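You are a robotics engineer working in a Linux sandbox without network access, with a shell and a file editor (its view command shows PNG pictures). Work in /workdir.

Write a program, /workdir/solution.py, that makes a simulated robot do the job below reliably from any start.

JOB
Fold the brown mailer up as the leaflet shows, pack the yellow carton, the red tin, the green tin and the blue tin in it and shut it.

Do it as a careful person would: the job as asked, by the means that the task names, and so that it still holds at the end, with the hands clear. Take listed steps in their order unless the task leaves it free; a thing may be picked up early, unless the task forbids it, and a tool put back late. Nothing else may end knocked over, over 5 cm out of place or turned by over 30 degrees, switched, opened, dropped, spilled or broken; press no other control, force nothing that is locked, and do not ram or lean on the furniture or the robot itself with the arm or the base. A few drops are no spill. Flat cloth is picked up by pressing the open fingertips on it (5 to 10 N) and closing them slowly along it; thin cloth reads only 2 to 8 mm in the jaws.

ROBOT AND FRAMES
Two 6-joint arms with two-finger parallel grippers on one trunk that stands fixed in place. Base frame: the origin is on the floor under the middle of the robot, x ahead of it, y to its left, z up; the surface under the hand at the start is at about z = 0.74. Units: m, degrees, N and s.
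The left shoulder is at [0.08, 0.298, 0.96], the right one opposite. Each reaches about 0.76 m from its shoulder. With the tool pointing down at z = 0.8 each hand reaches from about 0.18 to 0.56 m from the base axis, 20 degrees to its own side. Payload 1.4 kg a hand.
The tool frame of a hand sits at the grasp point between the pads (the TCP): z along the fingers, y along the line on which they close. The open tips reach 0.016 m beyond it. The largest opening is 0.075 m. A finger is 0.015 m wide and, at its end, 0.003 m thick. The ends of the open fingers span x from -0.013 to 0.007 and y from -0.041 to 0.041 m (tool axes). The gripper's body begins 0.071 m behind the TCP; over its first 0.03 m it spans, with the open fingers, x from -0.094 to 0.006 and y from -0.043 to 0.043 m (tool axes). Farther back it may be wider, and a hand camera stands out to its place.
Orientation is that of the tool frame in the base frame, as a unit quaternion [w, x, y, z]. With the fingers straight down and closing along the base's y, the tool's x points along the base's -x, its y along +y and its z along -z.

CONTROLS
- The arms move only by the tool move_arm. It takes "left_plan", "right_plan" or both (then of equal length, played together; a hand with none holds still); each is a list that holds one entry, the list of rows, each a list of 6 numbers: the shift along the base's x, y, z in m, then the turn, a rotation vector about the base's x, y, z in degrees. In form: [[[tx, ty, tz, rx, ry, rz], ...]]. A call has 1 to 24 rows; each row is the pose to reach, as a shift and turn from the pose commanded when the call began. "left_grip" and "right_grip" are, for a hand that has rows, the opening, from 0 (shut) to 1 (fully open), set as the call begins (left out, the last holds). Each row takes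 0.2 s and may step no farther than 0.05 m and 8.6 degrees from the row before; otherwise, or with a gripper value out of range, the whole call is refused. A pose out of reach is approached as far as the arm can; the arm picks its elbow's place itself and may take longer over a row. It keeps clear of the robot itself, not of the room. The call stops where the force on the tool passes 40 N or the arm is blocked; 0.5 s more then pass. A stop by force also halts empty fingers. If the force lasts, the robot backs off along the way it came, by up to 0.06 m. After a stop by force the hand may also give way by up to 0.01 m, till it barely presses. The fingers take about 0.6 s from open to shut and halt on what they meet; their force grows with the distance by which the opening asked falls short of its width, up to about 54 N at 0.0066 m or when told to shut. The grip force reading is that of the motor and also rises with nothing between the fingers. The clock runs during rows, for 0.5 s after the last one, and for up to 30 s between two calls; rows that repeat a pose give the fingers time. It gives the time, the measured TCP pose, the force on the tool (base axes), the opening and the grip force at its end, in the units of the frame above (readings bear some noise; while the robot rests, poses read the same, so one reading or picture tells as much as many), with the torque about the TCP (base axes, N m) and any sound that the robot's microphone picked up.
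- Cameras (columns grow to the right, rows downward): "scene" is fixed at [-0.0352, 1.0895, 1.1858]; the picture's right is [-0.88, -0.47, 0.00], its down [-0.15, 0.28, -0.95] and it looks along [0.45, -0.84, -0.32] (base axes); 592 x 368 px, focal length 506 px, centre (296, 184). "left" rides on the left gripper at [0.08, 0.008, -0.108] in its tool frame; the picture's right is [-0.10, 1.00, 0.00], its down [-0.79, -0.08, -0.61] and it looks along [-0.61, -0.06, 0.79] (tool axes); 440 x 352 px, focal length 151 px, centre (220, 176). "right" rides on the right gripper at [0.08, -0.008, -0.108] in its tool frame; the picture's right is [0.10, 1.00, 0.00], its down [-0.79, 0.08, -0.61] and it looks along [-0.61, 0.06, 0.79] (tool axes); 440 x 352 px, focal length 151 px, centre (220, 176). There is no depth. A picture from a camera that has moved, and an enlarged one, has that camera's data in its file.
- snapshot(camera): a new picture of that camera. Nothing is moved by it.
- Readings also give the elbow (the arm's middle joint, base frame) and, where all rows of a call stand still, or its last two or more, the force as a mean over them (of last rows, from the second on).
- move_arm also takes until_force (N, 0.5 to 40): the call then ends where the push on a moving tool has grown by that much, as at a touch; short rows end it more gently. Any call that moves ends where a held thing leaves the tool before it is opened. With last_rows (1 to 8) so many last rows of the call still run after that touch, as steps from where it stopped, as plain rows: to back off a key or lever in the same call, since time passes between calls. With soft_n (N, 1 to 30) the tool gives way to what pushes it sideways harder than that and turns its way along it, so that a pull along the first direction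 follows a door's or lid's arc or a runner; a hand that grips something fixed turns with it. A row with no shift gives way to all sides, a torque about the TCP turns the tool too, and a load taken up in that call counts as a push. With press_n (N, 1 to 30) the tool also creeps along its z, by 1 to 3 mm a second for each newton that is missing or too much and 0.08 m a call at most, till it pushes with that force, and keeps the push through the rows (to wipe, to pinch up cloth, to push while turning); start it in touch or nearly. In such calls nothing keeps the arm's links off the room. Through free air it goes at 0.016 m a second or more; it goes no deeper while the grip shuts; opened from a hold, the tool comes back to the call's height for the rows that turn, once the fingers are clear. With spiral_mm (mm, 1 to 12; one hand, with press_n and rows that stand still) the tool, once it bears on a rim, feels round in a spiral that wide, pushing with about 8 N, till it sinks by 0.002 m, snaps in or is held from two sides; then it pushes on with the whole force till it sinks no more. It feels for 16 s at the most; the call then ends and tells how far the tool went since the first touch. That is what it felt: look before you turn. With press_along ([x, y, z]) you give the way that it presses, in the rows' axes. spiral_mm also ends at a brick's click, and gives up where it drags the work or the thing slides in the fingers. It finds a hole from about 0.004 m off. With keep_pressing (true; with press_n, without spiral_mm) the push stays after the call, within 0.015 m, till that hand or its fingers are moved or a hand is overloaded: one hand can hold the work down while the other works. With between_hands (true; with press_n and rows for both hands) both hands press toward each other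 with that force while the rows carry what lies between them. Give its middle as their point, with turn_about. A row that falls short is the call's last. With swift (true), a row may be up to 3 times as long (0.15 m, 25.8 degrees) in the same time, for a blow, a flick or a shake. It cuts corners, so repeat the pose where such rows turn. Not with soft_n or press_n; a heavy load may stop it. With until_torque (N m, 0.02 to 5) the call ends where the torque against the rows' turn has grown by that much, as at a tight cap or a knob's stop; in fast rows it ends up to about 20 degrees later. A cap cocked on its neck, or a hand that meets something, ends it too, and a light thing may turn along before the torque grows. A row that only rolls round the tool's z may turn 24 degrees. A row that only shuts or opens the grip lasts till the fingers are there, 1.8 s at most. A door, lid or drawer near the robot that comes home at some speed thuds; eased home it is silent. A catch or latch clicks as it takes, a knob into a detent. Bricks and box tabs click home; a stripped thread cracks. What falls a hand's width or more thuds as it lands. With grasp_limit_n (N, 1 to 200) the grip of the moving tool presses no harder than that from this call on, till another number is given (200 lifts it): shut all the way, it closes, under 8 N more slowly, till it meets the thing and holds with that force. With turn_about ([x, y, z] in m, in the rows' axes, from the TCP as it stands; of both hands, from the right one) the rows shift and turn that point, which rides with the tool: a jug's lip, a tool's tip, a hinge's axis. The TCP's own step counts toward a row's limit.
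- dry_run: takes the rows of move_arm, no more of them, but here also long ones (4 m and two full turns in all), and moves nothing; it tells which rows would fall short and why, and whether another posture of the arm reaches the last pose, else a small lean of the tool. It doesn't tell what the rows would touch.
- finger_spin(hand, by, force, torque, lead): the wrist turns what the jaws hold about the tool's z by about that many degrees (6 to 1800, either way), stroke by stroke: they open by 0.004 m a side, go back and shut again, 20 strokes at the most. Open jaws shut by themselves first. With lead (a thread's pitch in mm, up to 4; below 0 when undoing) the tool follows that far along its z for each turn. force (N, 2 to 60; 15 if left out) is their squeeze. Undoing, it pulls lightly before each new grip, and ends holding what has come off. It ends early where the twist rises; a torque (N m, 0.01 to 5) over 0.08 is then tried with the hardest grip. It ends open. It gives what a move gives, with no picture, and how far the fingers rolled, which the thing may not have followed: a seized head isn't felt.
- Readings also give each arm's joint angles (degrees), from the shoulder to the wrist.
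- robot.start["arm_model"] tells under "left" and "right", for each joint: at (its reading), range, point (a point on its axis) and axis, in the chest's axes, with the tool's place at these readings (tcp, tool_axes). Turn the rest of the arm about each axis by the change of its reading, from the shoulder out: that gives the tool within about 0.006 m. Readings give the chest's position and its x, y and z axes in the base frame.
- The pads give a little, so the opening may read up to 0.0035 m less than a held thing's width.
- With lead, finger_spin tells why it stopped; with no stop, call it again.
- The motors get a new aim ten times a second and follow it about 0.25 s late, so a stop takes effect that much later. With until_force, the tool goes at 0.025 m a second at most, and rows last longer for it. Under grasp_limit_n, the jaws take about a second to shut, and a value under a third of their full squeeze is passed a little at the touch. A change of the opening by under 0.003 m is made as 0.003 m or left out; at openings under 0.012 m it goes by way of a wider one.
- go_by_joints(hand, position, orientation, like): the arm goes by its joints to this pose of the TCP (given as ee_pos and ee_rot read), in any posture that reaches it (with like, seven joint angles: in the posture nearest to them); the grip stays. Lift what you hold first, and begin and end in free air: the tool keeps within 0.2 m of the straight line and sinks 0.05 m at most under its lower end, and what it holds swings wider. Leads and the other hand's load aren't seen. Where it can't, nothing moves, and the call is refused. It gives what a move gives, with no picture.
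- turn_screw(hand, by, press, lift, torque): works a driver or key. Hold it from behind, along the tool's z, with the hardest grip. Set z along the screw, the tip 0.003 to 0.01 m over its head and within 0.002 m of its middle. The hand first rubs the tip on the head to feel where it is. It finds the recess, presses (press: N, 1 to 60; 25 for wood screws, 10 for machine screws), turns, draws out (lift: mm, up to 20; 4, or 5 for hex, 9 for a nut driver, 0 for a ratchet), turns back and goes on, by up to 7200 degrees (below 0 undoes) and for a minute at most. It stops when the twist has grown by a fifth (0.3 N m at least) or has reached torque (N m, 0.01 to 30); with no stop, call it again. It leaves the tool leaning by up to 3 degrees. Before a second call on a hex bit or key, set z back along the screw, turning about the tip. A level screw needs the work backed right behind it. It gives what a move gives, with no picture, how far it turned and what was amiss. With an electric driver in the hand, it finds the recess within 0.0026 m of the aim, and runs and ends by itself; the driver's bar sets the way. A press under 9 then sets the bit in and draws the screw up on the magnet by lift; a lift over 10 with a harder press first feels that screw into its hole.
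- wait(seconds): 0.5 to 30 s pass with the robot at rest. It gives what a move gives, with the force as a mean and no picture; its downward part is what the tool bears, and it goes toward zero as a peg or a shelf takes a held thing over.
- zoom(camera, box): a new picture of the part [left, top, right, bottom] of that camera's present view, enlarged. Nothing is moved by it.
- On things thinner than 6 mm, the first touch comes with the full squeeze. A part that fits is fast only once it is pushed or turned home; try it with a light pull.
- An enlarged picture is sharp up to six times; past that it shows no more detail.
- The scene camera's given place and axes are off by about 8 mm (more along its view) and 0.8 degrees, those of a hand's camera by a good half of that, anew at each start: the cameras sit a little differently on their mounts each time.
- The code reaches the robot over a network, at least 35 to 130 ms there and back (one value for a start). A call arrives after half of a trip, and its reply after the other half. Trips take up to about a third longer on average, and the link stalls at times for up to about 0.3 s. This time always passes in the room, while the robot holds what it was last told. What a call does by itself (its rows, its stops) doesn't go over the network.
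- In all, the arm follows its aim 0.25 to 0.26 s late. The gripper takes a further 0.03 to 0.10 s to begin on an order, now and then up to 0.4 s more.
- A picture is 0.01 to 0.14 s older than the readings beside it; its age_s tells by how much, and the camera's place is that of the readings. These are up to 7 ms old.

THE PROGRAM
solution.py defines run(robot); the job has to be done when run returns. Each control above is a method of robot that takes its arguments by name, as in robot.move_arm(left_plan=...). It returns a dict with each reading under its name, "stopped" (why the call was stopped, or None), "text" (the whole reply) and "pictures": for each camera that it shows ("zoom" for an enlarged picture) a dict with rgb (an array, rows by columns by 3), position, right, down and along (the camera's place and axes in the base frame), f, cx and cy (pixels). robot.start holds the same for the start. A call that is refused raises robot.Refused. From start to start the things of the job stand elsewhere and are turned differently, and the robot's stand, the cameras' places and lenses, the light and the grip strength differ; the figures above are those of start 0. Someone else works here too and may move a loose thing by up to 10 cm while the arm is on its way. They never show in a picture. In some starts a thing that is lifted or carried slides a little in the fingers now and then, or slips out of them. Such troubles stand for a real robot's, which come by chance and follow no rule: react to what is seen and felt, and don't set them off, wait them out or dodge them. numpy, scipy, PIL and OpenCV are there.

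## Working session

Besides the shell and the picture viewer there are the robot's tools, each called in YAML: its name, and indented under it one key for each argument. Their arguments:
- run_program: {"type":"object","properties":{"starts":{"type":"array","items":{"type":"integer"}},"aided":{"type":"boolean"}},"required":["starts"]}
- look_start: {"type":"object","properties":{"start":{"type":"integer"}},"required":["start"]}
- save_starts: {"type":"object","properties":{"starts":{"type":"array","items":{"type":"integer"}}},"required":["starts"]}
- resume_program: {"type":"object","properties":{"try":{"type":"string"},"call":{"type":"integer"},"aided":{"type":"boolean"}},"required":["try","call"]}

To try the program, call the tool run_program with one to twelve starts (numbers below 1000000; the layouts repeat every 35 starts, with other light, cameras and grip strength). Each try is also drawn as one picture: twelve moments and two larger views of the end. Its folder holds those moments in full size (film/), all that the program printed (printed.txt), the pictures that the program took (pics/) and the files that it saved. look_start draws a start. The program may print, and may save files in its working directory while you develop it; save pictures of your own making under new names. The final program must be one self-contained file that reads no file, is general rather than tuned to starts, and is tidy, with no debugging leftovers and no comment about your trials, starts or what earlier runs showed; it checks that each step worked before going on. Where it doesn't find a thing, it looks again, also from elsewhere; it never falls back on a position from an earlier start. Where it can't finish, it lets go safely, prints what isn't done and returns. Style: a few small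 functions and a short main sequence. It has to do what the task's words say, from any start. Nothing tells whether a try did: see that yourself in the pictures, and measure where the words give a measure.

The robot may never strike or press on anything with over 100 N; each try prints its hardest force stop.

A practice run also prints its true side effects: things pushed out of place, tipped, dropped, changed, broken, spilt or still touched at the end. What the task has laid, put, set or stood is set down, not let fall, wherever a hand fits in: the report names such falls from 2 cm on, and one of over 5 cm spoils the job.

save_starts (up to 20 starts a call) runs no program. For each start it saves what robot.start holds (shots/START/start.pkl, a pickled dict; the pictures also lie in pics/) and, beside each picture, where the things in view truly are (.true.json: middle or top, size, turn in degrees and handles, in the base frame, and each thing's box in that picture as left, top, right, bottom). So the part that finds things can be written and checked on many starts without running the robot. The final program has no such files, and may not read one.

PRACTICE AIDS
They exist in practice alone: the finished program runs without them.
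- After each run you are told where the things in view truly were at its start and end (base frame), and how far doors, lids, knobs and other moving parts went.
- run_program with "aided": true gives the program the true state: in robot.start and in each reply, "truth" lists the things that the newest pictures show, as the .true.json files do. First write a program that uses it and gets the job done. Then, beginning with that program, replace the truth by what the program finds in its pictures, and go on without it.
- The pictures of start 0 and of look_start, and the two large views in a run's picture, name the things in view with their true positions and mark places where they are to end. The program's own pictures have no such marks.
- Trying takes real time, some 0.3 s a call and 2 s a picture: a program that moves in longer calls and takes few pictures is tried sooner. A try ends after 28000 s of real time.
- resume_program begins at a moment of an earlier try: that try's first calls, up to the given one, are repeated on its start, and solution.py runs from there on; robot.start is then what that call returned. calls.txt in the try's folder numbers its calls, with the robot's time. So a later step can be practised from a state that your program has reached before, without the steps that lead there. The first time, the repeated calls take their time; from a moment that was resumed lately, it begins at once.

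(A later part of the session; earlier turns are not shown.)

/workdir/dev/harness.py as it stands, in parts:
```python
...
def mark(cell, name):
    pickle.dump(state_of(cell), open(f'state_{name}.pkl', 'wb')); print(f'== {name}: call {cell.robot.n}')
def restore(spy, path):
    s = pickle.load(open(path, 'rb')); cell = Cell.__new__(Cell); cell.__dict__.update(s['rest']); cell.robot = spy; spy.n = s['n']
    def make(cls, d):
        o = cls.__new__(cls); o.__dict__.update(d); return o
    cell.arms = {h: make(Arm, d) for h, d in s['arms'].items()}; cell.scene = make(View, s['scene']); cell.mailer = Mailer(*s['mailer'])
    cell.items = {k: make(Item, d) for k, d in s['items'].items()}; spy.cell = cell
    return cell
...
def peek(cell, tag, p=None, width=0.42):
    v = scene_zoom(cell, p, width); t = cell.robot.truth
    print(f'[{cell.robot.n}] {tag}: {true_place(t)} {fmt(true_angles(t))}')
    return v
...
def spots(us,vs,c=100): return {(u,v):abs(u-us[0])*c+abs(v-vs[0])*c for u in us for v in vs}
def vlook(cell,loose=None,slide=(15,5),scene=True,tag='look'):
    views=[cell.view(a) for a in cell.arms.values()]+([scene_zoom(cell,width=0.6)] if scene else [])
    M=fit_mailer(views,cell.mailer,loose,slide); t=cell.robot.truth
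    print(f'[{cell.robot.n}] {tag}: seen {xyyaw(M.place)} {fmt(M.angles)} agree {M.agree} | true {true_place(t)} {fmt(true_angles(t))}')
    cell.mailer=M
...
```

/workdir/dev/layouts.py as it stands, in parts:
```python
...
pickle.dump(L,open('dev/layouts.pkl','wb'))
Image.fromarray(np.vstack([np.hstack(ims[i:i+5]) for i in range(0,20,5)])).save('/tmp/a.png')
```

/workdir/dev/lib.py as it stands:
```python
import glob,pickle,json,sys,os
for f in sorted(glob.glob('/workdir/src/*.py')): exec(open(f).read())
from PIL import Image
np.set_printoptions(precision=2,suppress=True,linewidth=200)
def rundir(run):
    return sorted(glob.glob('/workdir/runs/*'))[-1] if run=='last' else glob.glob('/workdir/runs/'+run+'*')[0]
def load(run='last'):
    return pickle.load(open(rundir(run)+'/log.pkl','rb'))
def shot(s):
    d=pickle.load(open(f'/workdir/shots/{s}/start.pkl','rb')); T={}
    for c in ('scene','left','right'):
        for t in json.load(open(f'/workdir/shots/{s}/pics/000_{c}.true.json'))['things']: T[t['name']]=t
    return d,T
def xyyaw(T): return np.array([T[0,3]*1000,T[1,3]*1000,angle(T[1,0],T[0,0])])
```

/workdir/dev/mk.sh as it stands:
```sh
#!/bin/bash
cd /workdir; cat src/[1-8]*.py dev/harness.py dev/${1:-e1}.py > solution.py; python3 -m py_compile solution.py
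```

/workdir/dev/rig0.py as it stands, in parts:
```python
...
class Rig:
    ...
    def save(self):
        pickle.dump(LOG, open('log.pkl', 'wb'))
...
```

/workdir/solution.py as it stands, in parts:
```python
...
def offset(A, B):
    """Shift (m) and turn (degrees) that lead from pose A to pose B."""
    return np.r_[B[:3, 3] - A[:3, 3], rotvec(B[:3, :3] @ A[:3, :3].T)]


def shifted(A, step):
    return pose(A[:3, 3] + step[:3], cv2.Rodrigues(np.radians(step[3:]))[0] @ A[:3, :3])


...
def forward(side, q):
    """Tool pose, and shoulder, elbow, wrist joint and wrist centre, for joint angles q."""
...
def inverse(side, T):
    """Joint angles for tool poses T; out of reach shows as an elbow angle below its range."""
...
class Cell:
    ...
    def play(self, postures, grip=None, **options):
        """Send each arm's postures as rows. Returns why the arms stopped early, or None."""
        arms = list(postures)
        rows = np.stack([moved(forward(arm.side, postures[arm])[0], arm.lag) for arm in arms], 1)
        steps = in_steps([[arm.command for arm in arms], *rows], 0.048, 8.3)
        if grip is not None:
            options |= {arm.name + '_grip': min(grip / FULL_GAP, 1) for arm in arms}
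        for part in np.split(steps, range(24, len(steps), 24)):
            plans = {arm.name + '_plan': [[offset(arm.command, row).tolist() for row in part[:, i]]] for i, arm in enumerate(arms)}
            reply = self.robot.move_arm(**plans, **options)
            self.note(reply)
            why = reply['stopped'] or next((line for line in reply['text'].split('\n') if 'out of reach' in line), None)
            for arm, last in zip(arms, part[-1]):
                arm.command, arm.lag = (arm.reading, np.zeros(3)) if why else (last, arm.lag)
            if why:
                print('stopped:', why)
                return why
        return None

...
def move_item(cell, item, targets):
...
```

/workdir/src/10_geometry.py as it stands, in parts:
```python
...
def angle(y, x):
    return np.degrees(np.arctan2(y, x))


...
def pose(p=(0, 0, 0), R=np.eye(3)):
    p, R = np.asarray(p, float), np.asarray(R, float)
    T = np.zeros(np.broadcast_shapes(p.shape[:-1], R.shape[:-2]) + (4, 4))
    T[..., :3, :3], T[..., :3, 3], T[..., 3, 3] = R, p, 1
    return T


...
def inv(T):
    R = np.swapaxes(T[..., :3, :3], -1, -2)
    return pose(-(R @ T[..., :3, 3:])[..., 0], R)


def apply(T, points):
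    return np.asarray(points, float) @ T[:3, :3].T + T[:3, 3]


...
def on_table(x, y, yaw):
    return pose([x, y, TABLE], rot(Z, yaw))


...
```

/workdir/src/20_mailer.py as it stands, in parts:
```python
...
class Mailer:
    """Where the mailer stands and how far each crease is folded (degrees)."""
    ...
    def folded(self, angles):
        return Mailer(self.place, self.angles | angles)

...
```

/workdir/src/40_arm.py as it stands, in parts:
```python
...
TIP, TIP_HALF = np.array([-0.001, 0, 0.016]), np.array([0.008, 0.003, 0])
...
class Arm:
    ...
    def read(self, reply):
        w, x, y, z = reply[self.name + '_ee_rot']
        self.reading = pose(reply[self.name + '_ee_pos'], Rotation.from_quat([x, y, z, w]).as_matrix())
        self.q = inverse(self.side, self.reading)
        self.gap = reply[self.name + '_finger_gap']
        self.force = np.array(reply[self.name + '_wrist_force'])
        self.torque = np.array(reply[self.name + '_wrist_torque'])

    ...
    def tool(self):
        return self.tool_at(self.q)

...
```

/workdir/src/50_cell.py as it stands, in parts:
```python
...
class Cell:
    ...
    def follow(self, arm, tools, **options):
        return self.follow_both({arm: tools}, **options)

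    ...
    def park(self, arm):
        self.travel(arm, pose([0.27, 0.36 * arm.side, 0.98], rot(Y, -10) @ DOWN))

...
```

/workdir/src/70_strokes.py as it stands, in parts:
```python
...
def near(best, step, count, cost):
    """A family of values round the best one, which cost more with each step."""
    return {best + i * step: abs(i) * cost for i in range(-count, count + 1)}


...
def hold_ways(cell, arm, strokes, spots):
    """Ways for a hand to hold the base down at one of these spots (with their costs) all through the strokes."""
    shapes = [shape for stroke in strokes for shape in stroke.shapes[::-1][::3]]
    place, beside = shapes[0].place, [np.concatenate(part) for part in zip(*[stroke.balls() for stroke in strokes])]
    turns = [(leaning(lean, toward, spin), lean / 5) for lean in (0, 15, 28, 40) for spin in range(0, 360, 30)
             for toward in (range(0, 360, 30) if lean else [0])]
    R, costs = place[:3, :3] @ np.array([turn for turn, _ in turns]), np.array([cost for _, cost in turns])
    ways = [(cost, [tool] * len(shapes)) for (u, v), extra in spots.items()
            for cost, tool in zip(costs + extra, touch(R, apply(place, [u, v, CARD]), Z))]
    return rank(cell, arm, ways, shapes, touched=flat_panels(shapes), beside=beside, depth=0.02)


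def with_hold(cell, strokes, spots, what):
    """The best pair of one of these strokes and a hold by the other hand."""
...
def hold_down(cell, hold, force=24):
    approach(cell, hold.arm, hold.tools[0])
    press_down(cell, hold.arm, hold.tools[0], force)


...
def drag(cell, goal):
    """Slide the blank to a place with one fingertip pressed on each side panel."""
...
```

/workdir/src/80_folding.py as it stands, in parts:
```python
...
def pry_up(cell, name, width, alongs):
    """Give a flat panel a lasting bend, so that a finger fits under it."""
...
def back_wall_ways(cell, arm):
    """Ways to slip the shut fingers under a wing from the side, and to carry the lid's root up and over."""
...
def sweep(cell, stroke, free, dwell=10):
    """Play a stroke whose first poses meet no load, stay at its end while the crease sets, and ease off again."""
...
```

```bash
cd /workdir && sed -i 's/for lean in (0, 15, 28, 40) for spin/for lean in (0, 15, 28, 40, 50, 58) for spin/' src/70_strokes.py && cat > dev/t.py <<'E'
exec(open('/workdir/dev/lib.py').read())
exec(open('/workdir/dev/harness.py').read())
class S: pass
cell=restore(S(),'/workdir/runs/030_start14/state_front.pkl')
def descr(T,M):
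    T=inv(M.place)@T; z=-T[:3,2]
    return f'tip {apply(T,TIP)[:2]*1000} lean {np.degrees(np.arccos(z[2])):.0f} toward {angle(z[1],z[0]):.0f} x {T[:3,0]}'
for place in [(0.408,-0.065,-36),(0.40,-0.10,-40),(0.38,-0.06,-50),(0.38,-0.05,-25),(0.36,0.0,-10)]:
    cell.mailer=Mailer(on_table(*place),{'front':14,'right wing':14})
    t=time.time()
    st=back_wall_ways(cell,cell.arms['right'])[:1]
    print(place,[round(s.score,1) for s in st])
    if not st: continue
    for sp in [(-0.03,-0.04),(-0.05,-0.04),(-0.03,0),(-0.05,0),(-0.03,0.04),(-0.05,0.04),(-0.03,0.08),(-0.05,0.08),(0,0.08)]:
        for h in hold_ways(cell,cell.arms['left'],st,{sp:0}): print('   ',round(h.score,1),descr(h.tools[0],cell.mailer))
E
python3 dev/t.py
```

```text
(0.408, -0.065, -36) [np.float64(1.3)]
    -11.2 tip [-30. -40.] lean 58 toward 180 x [-0. -1.  0.]
    -4.7 tip [-50. -40.] lean 50 toward 150 x [ 0.5  0.9 -0. ]
    -11.2 tip [-30.  -0.] lean 58 toward 180 x [-0. -1.  0.]
    -3.2 tip [-50.   0.] lean 50 toward 180 x [ 0.  1. -0.]
    -3.2 tip [-30.  40.] lean 40 toward 150 x [-0.1 -0.9  0.3]
    -0.5 tip [-50.  40.] lean 40 toward 150 x [-0.1 -0.9  0.3]
    2.0 tip [-30.  80.] lean 50 toward 180 x [-0. -1.  0.]
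    3.8 tip [-50.  80.] lean 28 toward 180 x [-0. -1.  0.]
    -4.0 tip [-0. 80.] lean 58 toward 180 x [-0. -1.  0.]
(0.4, -0.1, -40) [np.float64(1.3)]
    -11.2 tip [-30. -40.] lean 58 toward 180 x [-0. -1.  0.]
    -4.7 tip [-50. -40.] lean 50 toward 150 x [ 0.5  0.9 -0. ]
    -11.2 tip [-30.  -0.] lean 58 toward 180 x [-0. -1.  0.]
    -3.5 tip [-50.  -0.] lean 50 toward 180 x [ 0.  1. -0.]
    -3.2 tip [-30.  40.] lean 40 toward 150 x [-0.1 -0.9  0.3]
    -0.5 tip [-50.  40.] lean 40 toward 150 x [-0.1 -0.9  0.3]
    2.0 tip [-30.  80.] lean 50 toward 180 x [-0. -1.  0.]
    3.8 tip [-50.  80.] lean 28 toward 180 x [-0. -1.  0.]
    -4.0 tip [-0. 80.] lean 58 toward 180 x [-0. -1.  0.]
(0.38, -0.06, -50) [np.float64(0.3)]
    -7.7 tip [-50. -40.] lean 50 toward 150 x [ 0.5  0.9 -0. ]
    -8.0 tip [-30.   0.] lean 58 toward 150 x [-0.5 -0.9  0. ]
    -5.1 tip [-50.  -0.] lean 50 toward 180 x [-0. -1.  0.]
    -3.2 tip [-30.  40.] lean 40 toward 150 x [-0.1 -0.9  0.3]
    -0.5 tip [-50.  40.] lean 40 toward 150 x [-0.1 -0.9  0.3]
    4.0 tip [-30.  80.] lean 40 toward 180 x [-0. -1.  0.]
    3.8 tip [-50.  80.] lean 28 toward 180 x [-0. -1.  0.]
    -2.6 tip [ 0. 80.] lean 50 toward 180 x [-0. -1.  0.]
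(0.38, -0.05, -25) [np.float64(1.3)]
    -1.6 tip [-30.  40.] lean 58 toward 120 x [ 0.6  0.7 -0.4]
    -1.5 tip [-50.  40.] lean 58 toward 120 x [ 0.6  0.7 -0.4]
    0.4 tip [-30.  80.] lean 58 toward 120 x [ 0.6  0.7 -0.4]
    0.9 tip [-50.  80.] lean 40 toward 150 x [-0.1 -0.9  0.3]
    -8.0 tip [-0. 80.] lean 58 toward 180 x [-0. -1.  0.]
(0.36, 0.0, -10) [np.float64(1.3)]
    -7.1 tip [-30.  40.] lean 58 toward 120 x [ 0.6  0.7 -0.4]
    -10.7 tip [-50.  40.] lean 50 toward 120 x [ 0.9  0.5 -0. ]
    0.4 tip [-30.  80.] lean 58 toward 120 x [ 0.6  0.7 -0.4]
    1.2 tip [-50.  80.] lean 40 toward 120 x [ 0.6  0.8 -0.3]
    -12.5 tip [ 0. 80.] lean 50 toward 150 x [-0.2 -0.9  0.4]
```

```bash
cd /workdir && cat > dev/e7.py <<'E'
def experiment(spy):
    cell = restore(spy,'/workdir/runs/029_start14/state_cleared.pkl')
    move_item(cell,cell.items['blue tin'],[(0,on_table(0.3,-0.6,a)) for a in range(0,360,30)])
    for _ in range(2):
        drag(cell,on_table(0.39,-0.06,-38))
        vlook(cell,scene=False)
    mark(cell,'dragged')
    pry_up(cell,'right wing',0.0568,near(0.017,0.012,1,2)); cell.mailer=cell.mailer.folded({'right wing':20}); vlook(cell,{'right wing':10})
    mark(cell,'wing')
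    pry_up(cell,'front',0.0646,near(0.05,0.025,1,1)); cell.mailer=cell.mailer.folded({'front':20}); vlook(cell,{'front':10})
    mark(cell,'front')
    arm=cell.arms['right']
    s,h=with_hold(cell,back_wall_ways(cell,arm),spots((-0.03,-0.04),(0.04,0.06,0.08)),'back')
    print(s.score,h.score,h.tools[0][:3,2],apply(inv(cell.mailer.place),apply(h.tools[0],TIP))*1000)
    cell.park(arm); hold_down(cell,h); mark(cell,'held')
    sweep(cell,s,3)
    cell.follow(arm,s.tools[-2:-5:-1]); cell.follow(arm,[arm.tool@pose(-0.08*Z)],pace=0.015); peek(cell,'released')
    mark(cell,'back')
E
dev/mk.sh e7
```

```text
(no output)
```

resume_program:
  try: "029_start14"
  call: 88
  aided: true

```text
start 14: the program ran to its end; ended at 396 s after 115 calls; force stops 0; side effects: mailer is still touched; mailer left front ear is still touched; picture: runs/031_start14/film.png
truly, at the start (base frame, m): brown mailer middle [0.372, 0.043, 0.741], turned -92.0 degrees; yellow carton middle [0.529, -0.175, 0.751], turned -54.0 degrees; brown mailer inside top [0.376, 0.043, 0.743], turned -92.0 degrees; red tin middle [0.313, 0.359, 0.75], turned 120.0 degrees; green tin middle [0.526, 0.245, 0.75], turned -123.0 degrees; blue tin middle [0.27, -0.25, 0.75], turned -76.0 degrees; brown mailer right front ear middle [0.272, -0.082, 0.741], turned to -0.0 degrees (shut 90.0, open 0.0); brown mailer right outer wall middle [0.367, -0.093, 0.741], turned to 0.0 degrees (shut 90.0, open 0.0); brown mailer front wall middle [0.276, 0.047, 0.741], turned to 0.0 degrees (shut 90.0, open 0.0); brown mailer right wall top middle [0.365, -0.129, 0.741], turned to 0.0 degrees (shut 90.0, open 0.0); brown mailer right inner wall middle [0.364, -0.164, 0.741], turned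 to 0.0 degrees (shut 90.0, open 0.0); brown mailer left front ear middle [0.282, 0.175, 0.741], turned to -0.0 degrees (shut 90.0, open 0.0); brown mailer left outer wall middle [0.378, 0.179, 0.741], turned to 0.0 degrees (shut 90.0, open 0.0); brown mailer left wall top middle [0.379, 0.215, 0.741], turned to 0.0 degrees (shut 90.0, open 0.0); brown mailer right back ear middle [0.462, -0.089, 0.741], turned to 0.0 degrees (shut 90.0, open 0.0); brown mailer left inner wall middle [0.381, 0.25, 0.741], turned to 0.0 degrees (shut 90.0, open 0.0)
truly, at the end (base frame, m): brown mailer middle [0.411, -0.072, 0.741], turned -125.0 degrees; yellow carton middle [0.427, -0.598, 0.751], turned 0.0 degrees; brown mailer inside top [0.414, -0.074, 0.743], turned -125.0 degrees; red tin middle [0.313, 0.359, 0.75], turned 120.0 degrees; green tin middle [0.422, 0.448, 0.75], turned 90.0 degrees; blue tin middle [0.305, -0.603, 0.75], turned 32.0 degrees; brown mailer front wall middle [0.332, -0.016, 0.743], turned to 2.3 degrees (shut 90.0, open 0.0); brown mailer left front ear middle [0.408, 0.089, 0.743], turned to -0.2 degrees (shut 90.0, open 0.0); brown mailer left outer wall middle [0.49, 0.039, 0.741], turned to 0.0 degrees (shut 90.0, open 0.0); brown mailer left wall top middle [0.51, 0.068, 0.742], turned to 0.5 degrees (shut 90.0, open 0.0); brown mailer right back ear middle [0.414, -0.232, 0.742], turned to 0.1 degrees (shut 90.0, open 0.0); brown mailer back wall middle [0.489, -0.128, 0.742], turned to -0.0 degrees (shut 90.0, open 0.0); brown mailer right outer wall middle [0.332, -0.182, 0.742], turned to 0.0 degrees (shut 90.0, open 0.0); brown mailer right wall top middle [0.311, -0.212, 0.742], turned to 0.4 degrees (shut 90.0, open 0.0); brown mailer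 left back ear middle [0.563, -0.022, 0.742], turned to 0.3 degrees (shut 90.0, open 0.0); brown mailer left inner wall middle [0.531, 0.097, 0.742], turned to -0.0 degrees (shut 90.0, open 0.0)
truly, parts that move: brown mailer right front ear turns from 90 (shut) to 0 (open) degrees: -0 at the start, -0 to -0 on the way, 0 at the end; brown mailer right outer wall turns from 90 (shut) to 0 (open) degrees: 0 at the start, 0 to 0.1 on the way, 0 at the end; brown mailer front wall turns from 90 (shut) to 0 (open) degrees: 0 at the start, 0 to 7.3 on the way, 2.3 at the end; brown mailer right wall top turns from 90 (shut) to 0 (open) degrees: 0 at the start, 0 to 0.5 on the way, 0.4 at the end; brown mailer right inner wall turns from 90 (shut) to 0 (open) degrees: 0 at the start, 0 to 0.1 on the way, 0 at the end; brown mailer left front ear turns from 90 (shut) to 0 (open) degrees: -0 at the start, -0.2 to 0.1 on the way, -0.2 at the end; brown mailer left outer wall turns from 90 (shut) to 0 (open) degrees: 0 at the start, 0 to 0.1 on the way, 0 at the end; brown mailer left wall top turns from 90 (shut) to 0 (open) degrees: 0 at the start, 0 to 0.6 on the way, 0.5 at the end
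328371404 [ 225.7 -195.8    5.2] [ 231. -198.  -75.]
  gap 0.047 [1.  1.3 0.2]
left 27.262168506643466 [-7.4  6.3  9.8]
right 19.956602700800413 [ 4.4  3.3 14.2]
left 3.235146241962004 [-7.   5.3  6.7]
right 11.574324605698264 [ 4.4  4.7 10.7]
left 0.5535072226184918 [-9.9  6.3  5.9]
right 10.677139038442618 [3.9 3.  7.9]
left 3.7231842162308944 [-7.4  7.   7.5]
right 8.520205517948373 [4.9 3.2 8.4]
left 3.3582713758650673 [ 7.1 -2.6  8.3]
right 8.520205517948373 [4.9 3.  8.3]
[121] look: seen [389.  -35.8 -30.4]  agree 277 | true [393. -35. -30. 741.   0.] 
left 9.116369805890239 [-4.8  7.  12.8]
right 5.080767714769166 [ 0.7  3.8 10.6]
left 9.169577326427474 [-6.3  9.8 14. ]
right 6.029637401052316 [ 0.2  4.4 10.3]
left 4.3558903569635214 [-3.7  7.7 13.2]
right 3.6171713724132393 [2.  1.1 5.2]
left 2.8166258851629236 [-7.5  8.3  9.9]
right 1.6276149672264915 [4.2 2.9 7.4]
left 2.03261015311914 [-7.7  7.3 10.4]
right 0.7556827820050505 [ 1.  -0.2  4. ]
[139] look: seen [390.1 -58.  -35.8]  agree 273 | true [396. -57. -36. 741.   0.] 
== dragged: call 139
pry right wing right 0.0 43.49999999999999 [ 0.4 -0.3 -0.8]
[-9.7  2.8 27.2] 0.0713
[-4.8 -1.1  8.3] 0.0508 10.8
[155] look: seen [397.4 -55.9 -35.2] RW=10 agree 653 | true [403. -55. -35. 742.   0.] RW=11
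== wing: call 155
pry front right 7.843514571772378 51.50000000000001 [ 0.1  0.1 -1. ]
[-3.2 -1.4 25.4] 0.0652
[-3.3 -3.7  6.9] 0.0506 6.9
[170] look: seen [397.7 -57.  -35.5] front=6 RW=10 agree 512 | true [402. -56. -35. 742.   0.] front=7
== front: call 170
1.3005696135004958 2.8594540240556867 [ 0.3 -0.6 -0.8] [-40.  40.   7.]
== held: call 179
   [ 3.4 -1.2 -3.7] [0.6 0.2 1.4] [-3.6  3.6 16.8] None
[185] step: [410. -71. -35. 741.   0.] front=2 RW=7
   [ 4.  -1.2 -2.5] [-1.4 -0.6  0.1] [-3.1  3.9 16.4] None
[187] step: [410. -71. -35. 741.   0.] front=2 RW=7
   [ 4.3 -1.7 -2.7] [ 0.6 -1.2  0.8] [-2.5  4.2 15.4] None
[189] step: [410. -71. -35. 741.   0.] front=2 RW=7
   [ 4.2  0.4 -3.3] [ 1.  -0.1  1.1] [-2.7  4.6 16.6] None
[191] step: [410. -71. -35. 741.   0.] front=2 RW=7
   [ 0.1 -0.6 -4.7] [0.5 0.7 0.3] [-2.5  3.9 16. ] None
[193] step: [410. -71. -35. 741.   0.] front=2
   [ 3.5 -1.  -3.1] [ 1.4 -0.   0.2] [-2.9  2.5 15.4] None
[195] step: [410. -71. -35. 741.   0.] front=2
   [-0.2 -1.4  3.8] [ 0.4 -0.6 -0.3] [-2.6  4.  15.5] None
[197] step: [411. -71. -35. 741.   0.] front=2
[200] end: [411. -71. -35. 741.   0.] front=2
[203] released: [411. -72. -35. 741.   0.] front=2
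== back: call 203
```

```bash
cd /workdir && cat > dev/fr.py <<'E'
exec(open('/workdir/dev/lib.py').read())
exec(open('/workdir/dev/harness.py').read())
class S: pass
cell=restore(S(),'/workdir/runs/029_start14/state_cleared.pkl')
L=load('031')
def jac(side,q):
    T=forward(side,q)[0]
    return np.array([offset(T,forward(side,q+0.01*e)[0])*np.repeat([1,np.pi/180],3)/np.radians(0.01) for e in np.eye(6)]).T
D=[]
for e in L:
    if e['name']!='move_arm': continue
    for h,a in cell.arms.items():
        k=e['kw'].get(h+'_plan')
        if not k: continue
        rows=[shifted(a.command,np.array(r)) for r in k[0]]
        a.read(e['r'])
        qs=inverse(a.side,np.array([a.command]+rows))
        a.command=rows[-1]
        tau=jac(a.side,a.q).T@np.r_[a.force,a.torque]
        D.append((e['n'],a.side,*(qs[-1]-a.q),*tau,*(qs[-1]-qs[0])))
D=np.array(D); np.save('/tmp/D.npy',D)
import matplotlib; matplotlib.use('Agg'); import matplotlib.pyplot as plt
f,ax=plt.subplots(2,3,figsize=(13,7))
for j in range(6):
    a=ax.flat[j]; a.scatter(D[:,2+j],-D[:,8+j],c=D[:,1],s=10,cmap='coolwarm'); a.grid()
    k=np.polyfit(D[:,2+j],-D[:,8+j],1); a.set_title(f'j{j+1} {k}')
plt.tight_layout(); plt.savefig('/tmp/a.png',dpi=80)
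E
python3 dev/fr.py; grep -n "def pry_up" -A28 runs/022_start14/solution.py; grep -n "def press_down" -A14 runs/022_start14/solution.py
```

```text
891:def pry_up(cell, name, width, alongs):
892-    """Give a flat panel a lasting bend, so that a finger fits under it."""
893-    stroke = best([way for arm in cell.arms.values() for roll in (38, 33, 28, 24)
894-                   for way in pry_ways(cell, arm, name, width, alongs, roll)], 'pry up the ' + name)
895-    arm, tools = stroke.arm, stroke.tools
896-    print('pry', name, arm.name, stroke.score, distance(tools[0], tools[-1])[1], tools[0][:3, 2])
897-    cell.park(cell.other(arm))
898-    cell.travel(arm, moved(tools[0], 0.012 * Z), FULL_GAP, exact=True)
899-    tools = moved(tools, -press_down(cell, arm, tools[0], 25) * Z)
900-    cell.follow(arm, tools[:1], grip=0.05, rest=4, grasp_limit_n=14)
901-    print(arm.force, arm.gap)
902-    for tool in tools[1:]:
903-        why = cell.follow(arm, [tool], pace=0.006)
904-        print(arm.force, arm.gap, why, tang(cell, name))
905-    cell.follow(arm, [tools[2]], pace=0.006)
906-    cell.follow(arm, [tools[2]], grip=FULL_GAP, rest=2, grasp_limit_n=200)
907-    cell.follow(arm, [arm.tool @ pose(-0.04 * Z)], pace=0.01)
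908-
909-
910-import pickle, time, traceback, os
911-np.set_printoptions(precision=1, suppress=True, linewidth=200)
912-LOG = []
913-TRUE_NAMES = {'front wall': 'front', 'back wall': 'back', 'lid': 'lid'}
914-for _s in SIDE:
915-    TRUE_NAMES.update({_s + ' front ear': _s + ' front ear', _s + ' back ear': _s + ' back ear', _s + ' lid wing': _s + ' wing',
916-                       _s + ' outer wall': _s + ' outer', _s + ' wall top': _s + ' top', _s + ' inner wall': _s + ' inner'})
917-def short(n): return ''.join(w[0] for w in n.split()).upper() if ' ' in n else n
918-def true_angles(truth):
919-    return {TRUE_NAMES.get(t['name'][13:], 'tuck'): t['now'] for t in truth or [] if 'now' in t}
830:def press_down(cell, arm, tool, force):
831-    """From just above, press the fingertips down at this pose. Returns how far below it the arm then aims."""
832-    depth = 0.003
833-    for _ in range(4):
834-        cell.follow(arm, [moved(tool, -depth * Z)], pace=0.006)
835-        if arm.force[2] > force - 2:
836-            return depth
837-        depth += np.clip((force - arm.force[2]) / 2500, 0.001, 0.005)
838-    return depth
839-
840-
841-def holds_beside(cell, stroke, places):
842-    """Ways for the other hand to hold the base down all through a stroke."""
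843-    arm, mailer = cell.other(stroke.arm), stroke.shapes[0]
844-    turns = ORIENTATIONS[ORIENTATIONS[:, 2, 2] < -0.6]Traceback (most recent call last):
  File "/workdir/dev/fr.py", line 22, in <module>
    import matplotlib; matplotlib.use('Agg'); import matplotlib.pyplot as plt
    ^^^^^^^^^^^^^^^^^
ModuleNotFoundError: No module named 'matplotlib'
```

View /tmp/a.png

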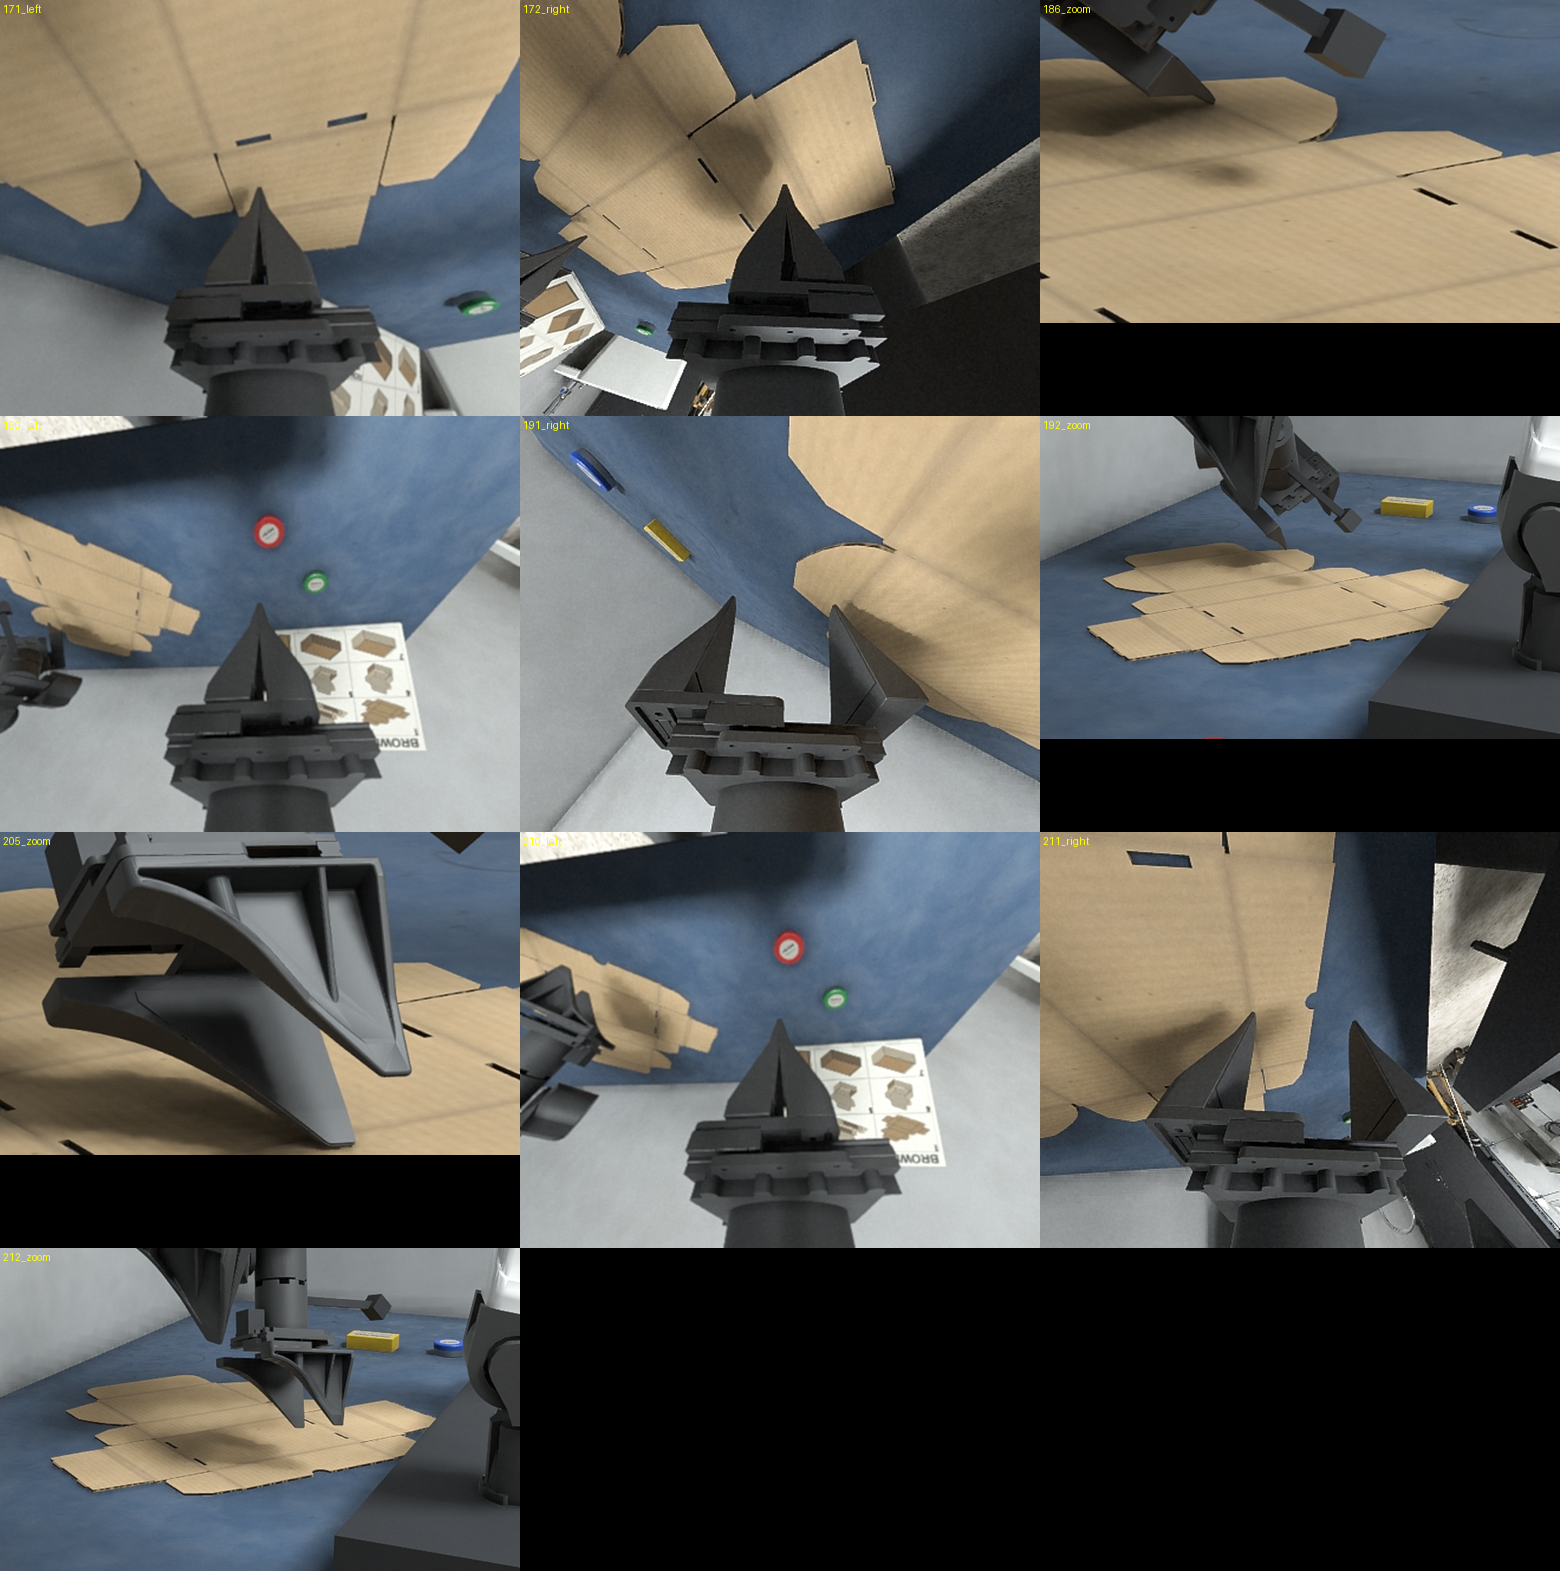

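```bash
cd /workdir && sed -i '/^import matplotlib/,$d' dev/fr.py && cat >> dev/fr.py <<'E'
np.set_printoptions(precision=3)
for s in (1,-1):
  d=D[D[:,1]==s]
  for j in range(6):
    A=np.c_[-d[:,8+j],np.ones(len(d))]; k=np.linalg.lstsq(A,d[:,2+j],rcond=None)[0]; r=d[:,2+j]-A@k
    free=np.abs(d[:,9])<1.5; mv=free&(np.abs(d[:,14+j])>1.5)
    print(s,j+1,'deg/Nm',k,'rms',r.std().round(2),'range',np.ptp(d[:,2+j]).round(1),'free lag',np.median(d[mv,2+j]*np.sign(d[mv,14+j])).round(2) if mv.any() else None)
a=cell.arms['right']
for e in L:
    if 140<=e['n']<=168 and e['name']=='move_arm' and 'right_plan' in e['kw']:
        M=restore(S(),'/workdir/runs/031_start14/state_%s.pkl'%('dragged' if e['n']<155 else 'wing')).mailer
        a.read(e['r']); T=inv(M.place)@a.tool; g=a.gap/2
        np.set_printoptions(precision=1)
        print(e['n'],{k:v for k,v in e['kw'].items() if 'plan' not in k},*[apply(T,[x,s*g,0.016])*1000 for s in(1,-1) for x in (-0.008,0.006)],a.force,a.gap,e['r']['right_gripper_force'])
E
python3 dev/fr.py
```

```text
1 1 deg/Nm [0.128 0.053] rms 0.09 range 0.5 free lag 0.13
1 2 deg/Nm [0.147 0.119] rms 0.27 range 1.5 free lag 0.18
1 3 deg/Nm [ 0.099 -0.069] rms 0.31 range 1.8 free lag -0.18
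1 4 deg/Nm [1.539 0.122] rms 1.5 range 11.9 free lag -0.18
1 5 deg/Nm [ 2.871 -0.151] rms 0.48 range 6.6 free lag 0.21
1 6 deg/Nm [1.626 0.011] rms 0.3 range 2.2 free lag 0.12
-1 1 deg/Nm [ 0.09 -0.  ] rms 0.14 range 0.8 free lag 0.04
-1 2 deg/Nm [ 0.138 -0.019] rms 0.21 range 2.0 free lag 0.15
-1 3 deg/Nm [0.132 0.235] rms 0.32 range 1.7 free lag 0.07
-1 4 deg/Nm [ 1.114 -0.149] rms 1.15 range 7.1 free lag 0.3
-1 5 deg/Nm [1.956 0.076] rms 0.97 range 7.4 free lag 0.25
-1 6 deg/Nm [2.276 0.025] rms 0.35 range 2.3 free lag 0.39
141 {'right_grip': 1.0} [200.1 -42.6  96. ] [189.1 -44.3  87.4] [ 215.5 -115.9   90.8] [ 204.6 -117.6   82.2] [-1.9 -0.1  1.5] 0.0751 0.1
142 {'right_grip': 1.0} [213.5 -75.4  41.2] [201.6 -75.3  33.8] [ 213.7 -150.5   39.1] [ 201.9 -150.3   31.7] [-3.8 -1.3  1.7] 0.0751 0.0
143 {} [210.6 -78.7  18.5] [198.7 -78.5  11.1] [ 210.8 -153.7   16.7] [ 198.9 -153.6    9.4] [-0.6  0.1  1.6] 0.0751 0.0
144 {} [212.6 -77.3  18.1] [200.7 -77.1  10.8] [ 212.8 -152.4   16.2] [ 200.9 -152.2    8.9] [-3.9 -0.5  1.1] 0.0751 0.0
145 {} [212.8 -77.8   8.9] [200.9 -77.6   1.5] [ 213.  -152.7    7.2] [ 201.1 -152.5   -0.2] [-6.1  0.9 19.6] 0.0749 0.1
146 {} [213.1 -78.1   7.7] [201.2 -78.    0.3] [ 213.2 -153.     6.2] [ 201.3 -152.9   -1.3] [-11.7   1.8  27.8] 0.0749 0.1
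147 {'grasp_limit_n': 14, 'right_grip': 0.6666666666666667} [214.  -78.6   7.7] [202.1 -78.5   0.2] [ 214.  -149.9    6.1] [ 202.2 -149.8   -1.4] [-9.7  2.8 27.2] 0.0713 11.9
148 {} [218.2 -81.1  11.6] [206.5 -86.3   5.8] [ 217.7 -118.5   45.9] [ 206.1 -123.7   40.1] [-4.8 -1.1  8.3] 0.0508 0.1
150 {} [218.8 -84.3  10.6] [207.2 -86.9   3.3] [ 218.3 -131.6   28.6] [ 206.6 -134.2   21.3] [ 2.5  4.5 11.5] 0.0506 0.1
151 {'grasp_limit_n': 200, 'right_grip': 1.0} [219.5 -80.4  12.3] [208.  -83.4   4.9] [ 218.6 -148.9   41.7] [ 207.1 -151.9   34.3] [-2.1  0.2  5.3] 0.0745 0.0
152 {} [196.1 -66.8  41.8] [184.5 -69.8  34.5] [ 195.3 -135.6   71.3] [ 183.7 -138.6   64. ] [-4.4 -3.   0.4] 0.0749 0.0
157 {'right_grip': 1.0} [-131.2   33.2   32.1] [-131.3   19.3   30.2] [-56.3  32.4  34.3] [-56.4  18.5  32.4] [-0.8 -0.5 -1.4] 0.0749 0.0
158 {} [-132.1   32.4   12.9] [-132.1   18.6   10.9] [-57.3  32.   15.2] [-57.3  18.1  13.3] [ 1.  -0.2  1.8] 0.0749 0.1
159 {} [-132.6   31.4   10.3] [-132.6   17.5    8.4] [-57.7  31.1  12.8] [-57.7  17.3  10.9] [0.3 0.9 0.4] 0.0749 0.0
160 {} [-132.5   30.8    0.6] [-132.5   16.9   -1.2] [-57.6  30.4   3. ] [-57.6  16.5   1.1] [-0.7 -1.2 13.6] 0.0749 0.0
161 {} [-133.    30.3   -0.6] [-133.    16.4   -2.4] [-58.1  29.9   1.8] [-58.1  16.1   0. ] [-1.9 -2.4 24.6] 0.0749 0.0
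162 {'grasp_limit_n': 14, 'right_grip': 0.6666666666666667} [-128.9   30.2   -0.7] [-128.9   16.3   -2.5] [-63.7  30.1   1.3] [-63.7  16.2  -0.5] [-3.2 -1.4 25.4] 0.0652 12.2
163 {} [-100.5   31.5   44.5] [-102.3   17.7   43.4] [-68.9  30.4   5. ] [-70.7  16.5   4. ] [-3.3 -3.7  6.9] 0.0506 0.0
165 {} [-117.6   31.2   25.2] [-118.7   17.3   23.5] [-72.   30.2   3.3] [-73.1  16.4   1.6] [ 5.8 -0.1 14.6] 0.0506 0.0
166 {'grasp_limit_n': 200, 'right_grip': 1.0} [-136.2   31.6   37.2] [-137.4   17.7   35.6] [-70.6  30.1   2.4] [-71.8  16.2   0.8] [ 1.2 -1.  18.5] 0.0743 0.1
167 {} [-117.    26.2   69.6] [-118.2   12.3   68. ] [-50.4  24.5  35. ] [-51.6  10.6  33.4] [ 4.9  2.8 -2.6] 0.0751 0.1
```

```bash
cd /workdir && python3 - <<'E'
import numpy as np
np.set_printoptions(precision=2,suppress=True,linewidth=200)
D=np.load('/tmp/D.npy')
for d in D:
    if np.abs(d[5:7]).max()>1.2: print(int(d[0]),int(d[1]),d[2:8],-d[8:14])
E
```

```text
114 1 [ 0.45  0.52 -0.12 -6.45 -2.31  1.41] [ 1.07  1.41 -2.09 -2.69 -0.5   0.43]
114 -1 [-0.08  0.63  0.76  2.25  2.52 -0.45] [-0.19  5.85  4.7   1.12  0.79 -0.16]
115 1 [ 0.16  0.38 -0.01 -4.5  -0.82  0.62] [ 0.65  0.96 -1.74 -2.39 -0.24  0.33]
115 -1 [-0.04  0.56  0.61  4.03  3.56 -1.05] [-0.54  4.39  4.3   1.4   0.97 -0.36]
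116 1 [ 0.19  0.19  0.32 -4.05 -0.18  0.49] [ 0.28  0.31 -2.39 -2.96 -0.11  0.45]
116 -1 [-0.02  0.22  1.06  3.36  3.48 -0.78] [-0.21  3.32  3.43  1.23  0.68 -0.23]
117 1 [ 0.17  0.28  0.23 -3.13  0.19  0.47] [ 1.01  1.61 -0.9  -2.57 -0.25  0.45]
117 -1 [-0.05  0.36  0.77  3.31  3.13 -0.73] [-0.18  3.44  3.81  1.37  0.68 -0.23]
118 1 [ 0.08 -0.03  0.98 -2.91  0.09  0.39] [ 0.73  5.39  3.78  1.48  0.03 -0.23]
118 -1 [ 0.03  0.3   0.81  3.33  3.13 -0.66] [-0.1   3.4   3.77  1.36  0.54 -0.24]
132 1 [ 0.24  1.01 -0.02 -2.98 -0.94  0.22] [ 1.81  4.16  0.29 -1.89 -0.15  0.29]
133 1 [ 0.46  0.87  0.11 -4.88 -1.65  1.13] [ 2.58  4.25 -0.23 -2.72 -0.55  0.45]
133 -1 [-0.11  0.44  0.16  1.93 -0.63  0.96] [-1.2   3.36  2.89  0.71  0.1   0.21]
134 1 [ 0.43  0.92 -0.08 -4.79 -1.39  1.13] [ 2.19  4.56  0.66 -2.04 -0.47  0.44]
134 -1 [ 0.07  0.27  0.41  2.36 -1.11  0.83] [-0.03  1.94  1.92  0.67 -0.25  0.16]
135 1 [ 0.14  1.1  -0.5  -4.14 -1.36  0.86] [ 1.53  2.41 -1.07 -2.81 -0.39  0.52]
135 -1 [ 0.22  0.2   0.5   2.4  -1.38  0.91] [-0.11  2.96  3.41  1.26 -0.37  0.22]
136 1 [ 0.06  0.76  0.13 -4.54 -1.03  0.95] [ 1.07  2.72 -0.84 -2.74 -0.22  0.5 ]
136 -1 [ 0.32  0.33  0.3   2.32 -1.31  1.11] [ 0.11  1.23  0.96  0.23 -0.35  0.14]
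145 -1 [-0.13  0.97  0.43 -1.55 -0.1   0.01] [-0.65  6.78  2.42  0.03 -0.12  0.04]
146 -1 [-0.11  1.37  0.5  -2.06 -0.19  0.05] [-1.13  9.06  2.25 -0.59 -0.18  0.03]
147 -1 [-0.22  1.2   0.67 -1.86 -0.35 -0.01] [-1.58  9.29  3.01 -0.11 -0.03  0.03]
148 -1 [-0.17  0.53  0.28 -0.14 -1.77  0.21] [ 0.19  2.69  0.2  -1.4  -0.54  0.28]
150 -1 [-0.31  0.21  1.38 -1.08 -1.72 -0.15] [-1.9   5.59  3.93  1.   -0.1  -0.12]
151 -1 [-0.5   0.7   1.44 -2.73 -3.88  0.3 ] [-0.2   1.99  0.59 -0.27 -0.22  0.03]
160 -1 [ 0.09  0.58  0.92 -1.9  -0.36 -0.12] [ 0.13  5.1   2.21 -0.53  0.06 -0.04]
161 -1 [ 0.03  1.15  1.28 -3.09 -0.39 -0.18] [ 0.06  9.2   3.85 -1.01  0.2  -0.07]
162 -1 [-0.05  1.26  1.   -2.76 -0.33 -0.11] [-0.68  9.54  4.04 -0.98 -0.15  0.01]
163 -1 [ 0.09  0.66  0.15 -1.36  1.07 -0.97] [-0.    1.82 -0.33 -1.45  0.25 -0.25]
165 -1 [ 0.26  0.9   0.66 -1.97  1.18 -0.79] [ 1.88  6.67  4.32  0.56  0.06 -0.06]
166 -1 [ 0.03  1.08  0.9  -2.88  3.39 -1.22] [ 0.6   7.45  3.63 -0.51  0.57 -0.23]
177 1 [ 0.17  0.62 -0.29  2.76  2.07 -0.47] [ 1.04  3.47  1.8   0.97  0.48 -0.2 ]
178 1 [ 0.04  0.81  0.01  3.95  3.18 -0.82] [ 0.63  4.15  1.42  0.99  1.   -0.18]
179 1 [ 0.15  0.97  0.04  5.46  4.32 -0.79] [ 0.13  5.93  1.4   1.15  1.3  -0.16]
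184 -1 [ 0.02 -0.34  0.65 -1.27  0.08  0.47] [ 0.74 -0.76  0.58  0.35 -0.72  0.15]
```

```bash
cd /workdir && python3 - <<'E'
s=open('dev/fr.py').read()
s=s.replace("np.r_[a.force,a.torque]","np.r_[a.force,np.cross(a.reading[:3,:3]@TIP,a.force)]")
s=s[:s.index("a=cell.arms['right']")]
s+='''
np.set_printoptions(precision=2)
for d in D:
    if np.abs(d[5:7]).max()>1.2 and not 147<d[0]<152 and not 162<d[0]<167: print(int(d[0]),int(d[1]),d[2:8],-d[8:14])
'''
open('dev/fr2.py','w').write(s)
E
python3 dev/fr2.py
```

```text
1 1 deg/Nm [0.125 0.054] rms 0.09 range 0.5 free lag 0.15
1 2 deg/Nm [0.142 0.129] rms 0.28 range 1.5 free lag 0.19
1 3 deg/Nm [ 0.088 -0.068] rms 0.31 range 1.8 free lag -0.2
1 4 deg/Nm [1.44  0.067] rms 1.52 range 11.9 free lag -0.29
1 5 deg/Nm [ 2.385 -0.209] rms 0.52 range 6.6 free lag 0.21
1 6 deg/Nm [1.601 0.022] rms 0.3 range 2.2 free lag -0.18
-1 1 deg/Nm [ 0.082 -0.002] rms 0.14 range 0.8 free lag 0.04
-1 2 deg/Nm [ 0.135 -0.017] rms 0.22 range 2.0 free lag 0.15
-1 3 deg/Nm [0.125 0.238] rms 0.33 range 1.7 free lag 0.05
-1 4 deg/Nm [ 1.003 -0.174] rms 1.18 range 7.1 free lag 0.3
-1 5 deg/Nm [1.661 0.11 ] rms 0.96 range 7.4 free lag 0.25
-1 6 deg/Nm [2.108 0.02 ] rms 0.37 range 2.3 free lag 0.4
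114 1 [ 0.45  0.52 -0.12 -6.45 -2.31  1.41] [ 1.04  1.38 -2.13 -2.72 -0.39  0.46]
114 -1 [-0.08  0.63  0.76  2.25  2.52 -0.45] [-0.09  6.01  4.85  1.28  0.65 -0.24]
115 1 [ 0.16  0.38 -0.01 -4.5  -0.82  0.62] [ 0.61  0.91 -1.79 -2.44 -0.17  0.38]
115 -1 [-0.04  0.56  0.61  4.03  3.56 -1.05] [-0.56  4.53  4.44  1.53  0.9  -0.32]
116 1 [ 0.19  0.19  0.32 -4.05 -0.18  0.49] [ 0.26  0.07 -2.62 -3.19 -0.08  0.46]
116 -1 [-0.02  0.22  1.06  3.36  3.48 -0.78] [-0.19  3.31  3.42  1.22  0.58 -0.24]
117 1 [ 0.17  0.28  0.23 -3.13  0.19  0.47] [ 1.04  1.41 -1.1  -2.77 -0.26  0.41]
117 -1 [-0.05  0.36  0.77  3.31  3.13 -0.73] [-0.12  3.55  3.92  1.49  0.6  -0.28]
118 1 [ 0.08 -0.03  0.98 -2.91  0.09  0.39] [ 0.73  5.54  3.93  1.63  0.13 -0.22]
118 -1 [ 0.03  0.3   0.81  3.33  3.13 -0.66] [-0.06  3.51  3.88  1.47  0.56 -0.27]
132 1 [ 0.24  1.01 -0.02 -2.98 -0.94  0.22] [ 1.75  4.04  0.16 -2.02 -0.3   0.35]
133 1 [ 0.46  0.87  0.11 -4.88 -1.65  1.13] [ 2.52  4.12 -0.36 -2.85 -0.62  0.5 ]
133 -1 [-0.11  0.44  0.16  1.93 -0.63  0.96] [-1.13  3.52  3.04  0.87  0.16  0.13]
134 1 [ 0.43  0.92 -0.08 -4.79 -1.39  1.13] [ 2.27  4.58  0.68 -2.02 -0.47  0.36]
134 -1 [ 0.07  0.27  0.41  2.36 -1.11  0.83] [ 0.01  1.92  1.89  0.65 -0.3   0.12]
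135 1 [ 0.14  1.1  -0.5  -4.14 -1.36  0.86] [ 1.56  2.33 -1.16 -2.89 -0.38  0.5 ]
135 -1 [ 0.22  0.2   0.5   2.4  -1.38  0.91] [-0.14  3.09  3.54  1.4  -0.38  0.25]
136 1 [ 0.06  0.76  0.13 -4.54 -1.03  0.95] [ 1.09  2.63 -0.93 -2.83 -0.17  0.48]
136 -1 [ 0.32  0.33  0.3   2.32 -1.31  1.11] [ 0.19  1.22  0.95  0.22 -0.32  0.05]
145 -1 [-0.13  0.97  0.43 -1.55 -0.1   0.01] [-0.6   6.92  2.56  0.17 -0.46  0.09]
146 -1 [-0.11  1.37  0.5  -2.06 -0.19  0.05] [-1.17  9.18  2.36 -0.47 -0.54  0.19]
147 -1 [-0.22  1.2   0.67 -1.86 -0.35 -0.01] [-1.55  9.43  3.15  0.03 -0.37  0.1 ]
160 -1 [ 0.09  0.58  0.92 -1.9  -0.36 -0.12] [ 0.1   5.29  2.4  -0.34 -0.14  0.02]
161 -1 [ 0.03  1.15  1.28 -3.09 -0.39 -0.18] [ 0.03  9.42  4.08 -0.79 -0.2   0.03]
162 -1 [-0.05  1.26  1.   -2.76 -0.33 -0.11] [-0.67  9.74  4.24 -0.78  0.1  -0.04]
177 1 [ 0.17  0.62 -0.29  2.76  2.07 -0.47] [ 1.1   3.57  1.9   1.08  0.46 -0.21]
178 1 [ 0.04  0.81  0.01  3.95  3.18 -0.82] [ 0.67  4.18  1.44  1.01  0.96 -0.19]
179 1 [ 0.15  0.97  0.04  5.46  4.32 -0.79] [-0.08  6.19  1.66  1.41  1.92 -0.26]
184 -1 [ 0.02 -0.34  0.65 -1.27  0.08  0.47] [ 0.85 -0.76  0.58  0.35 -0.82  0.11]
```

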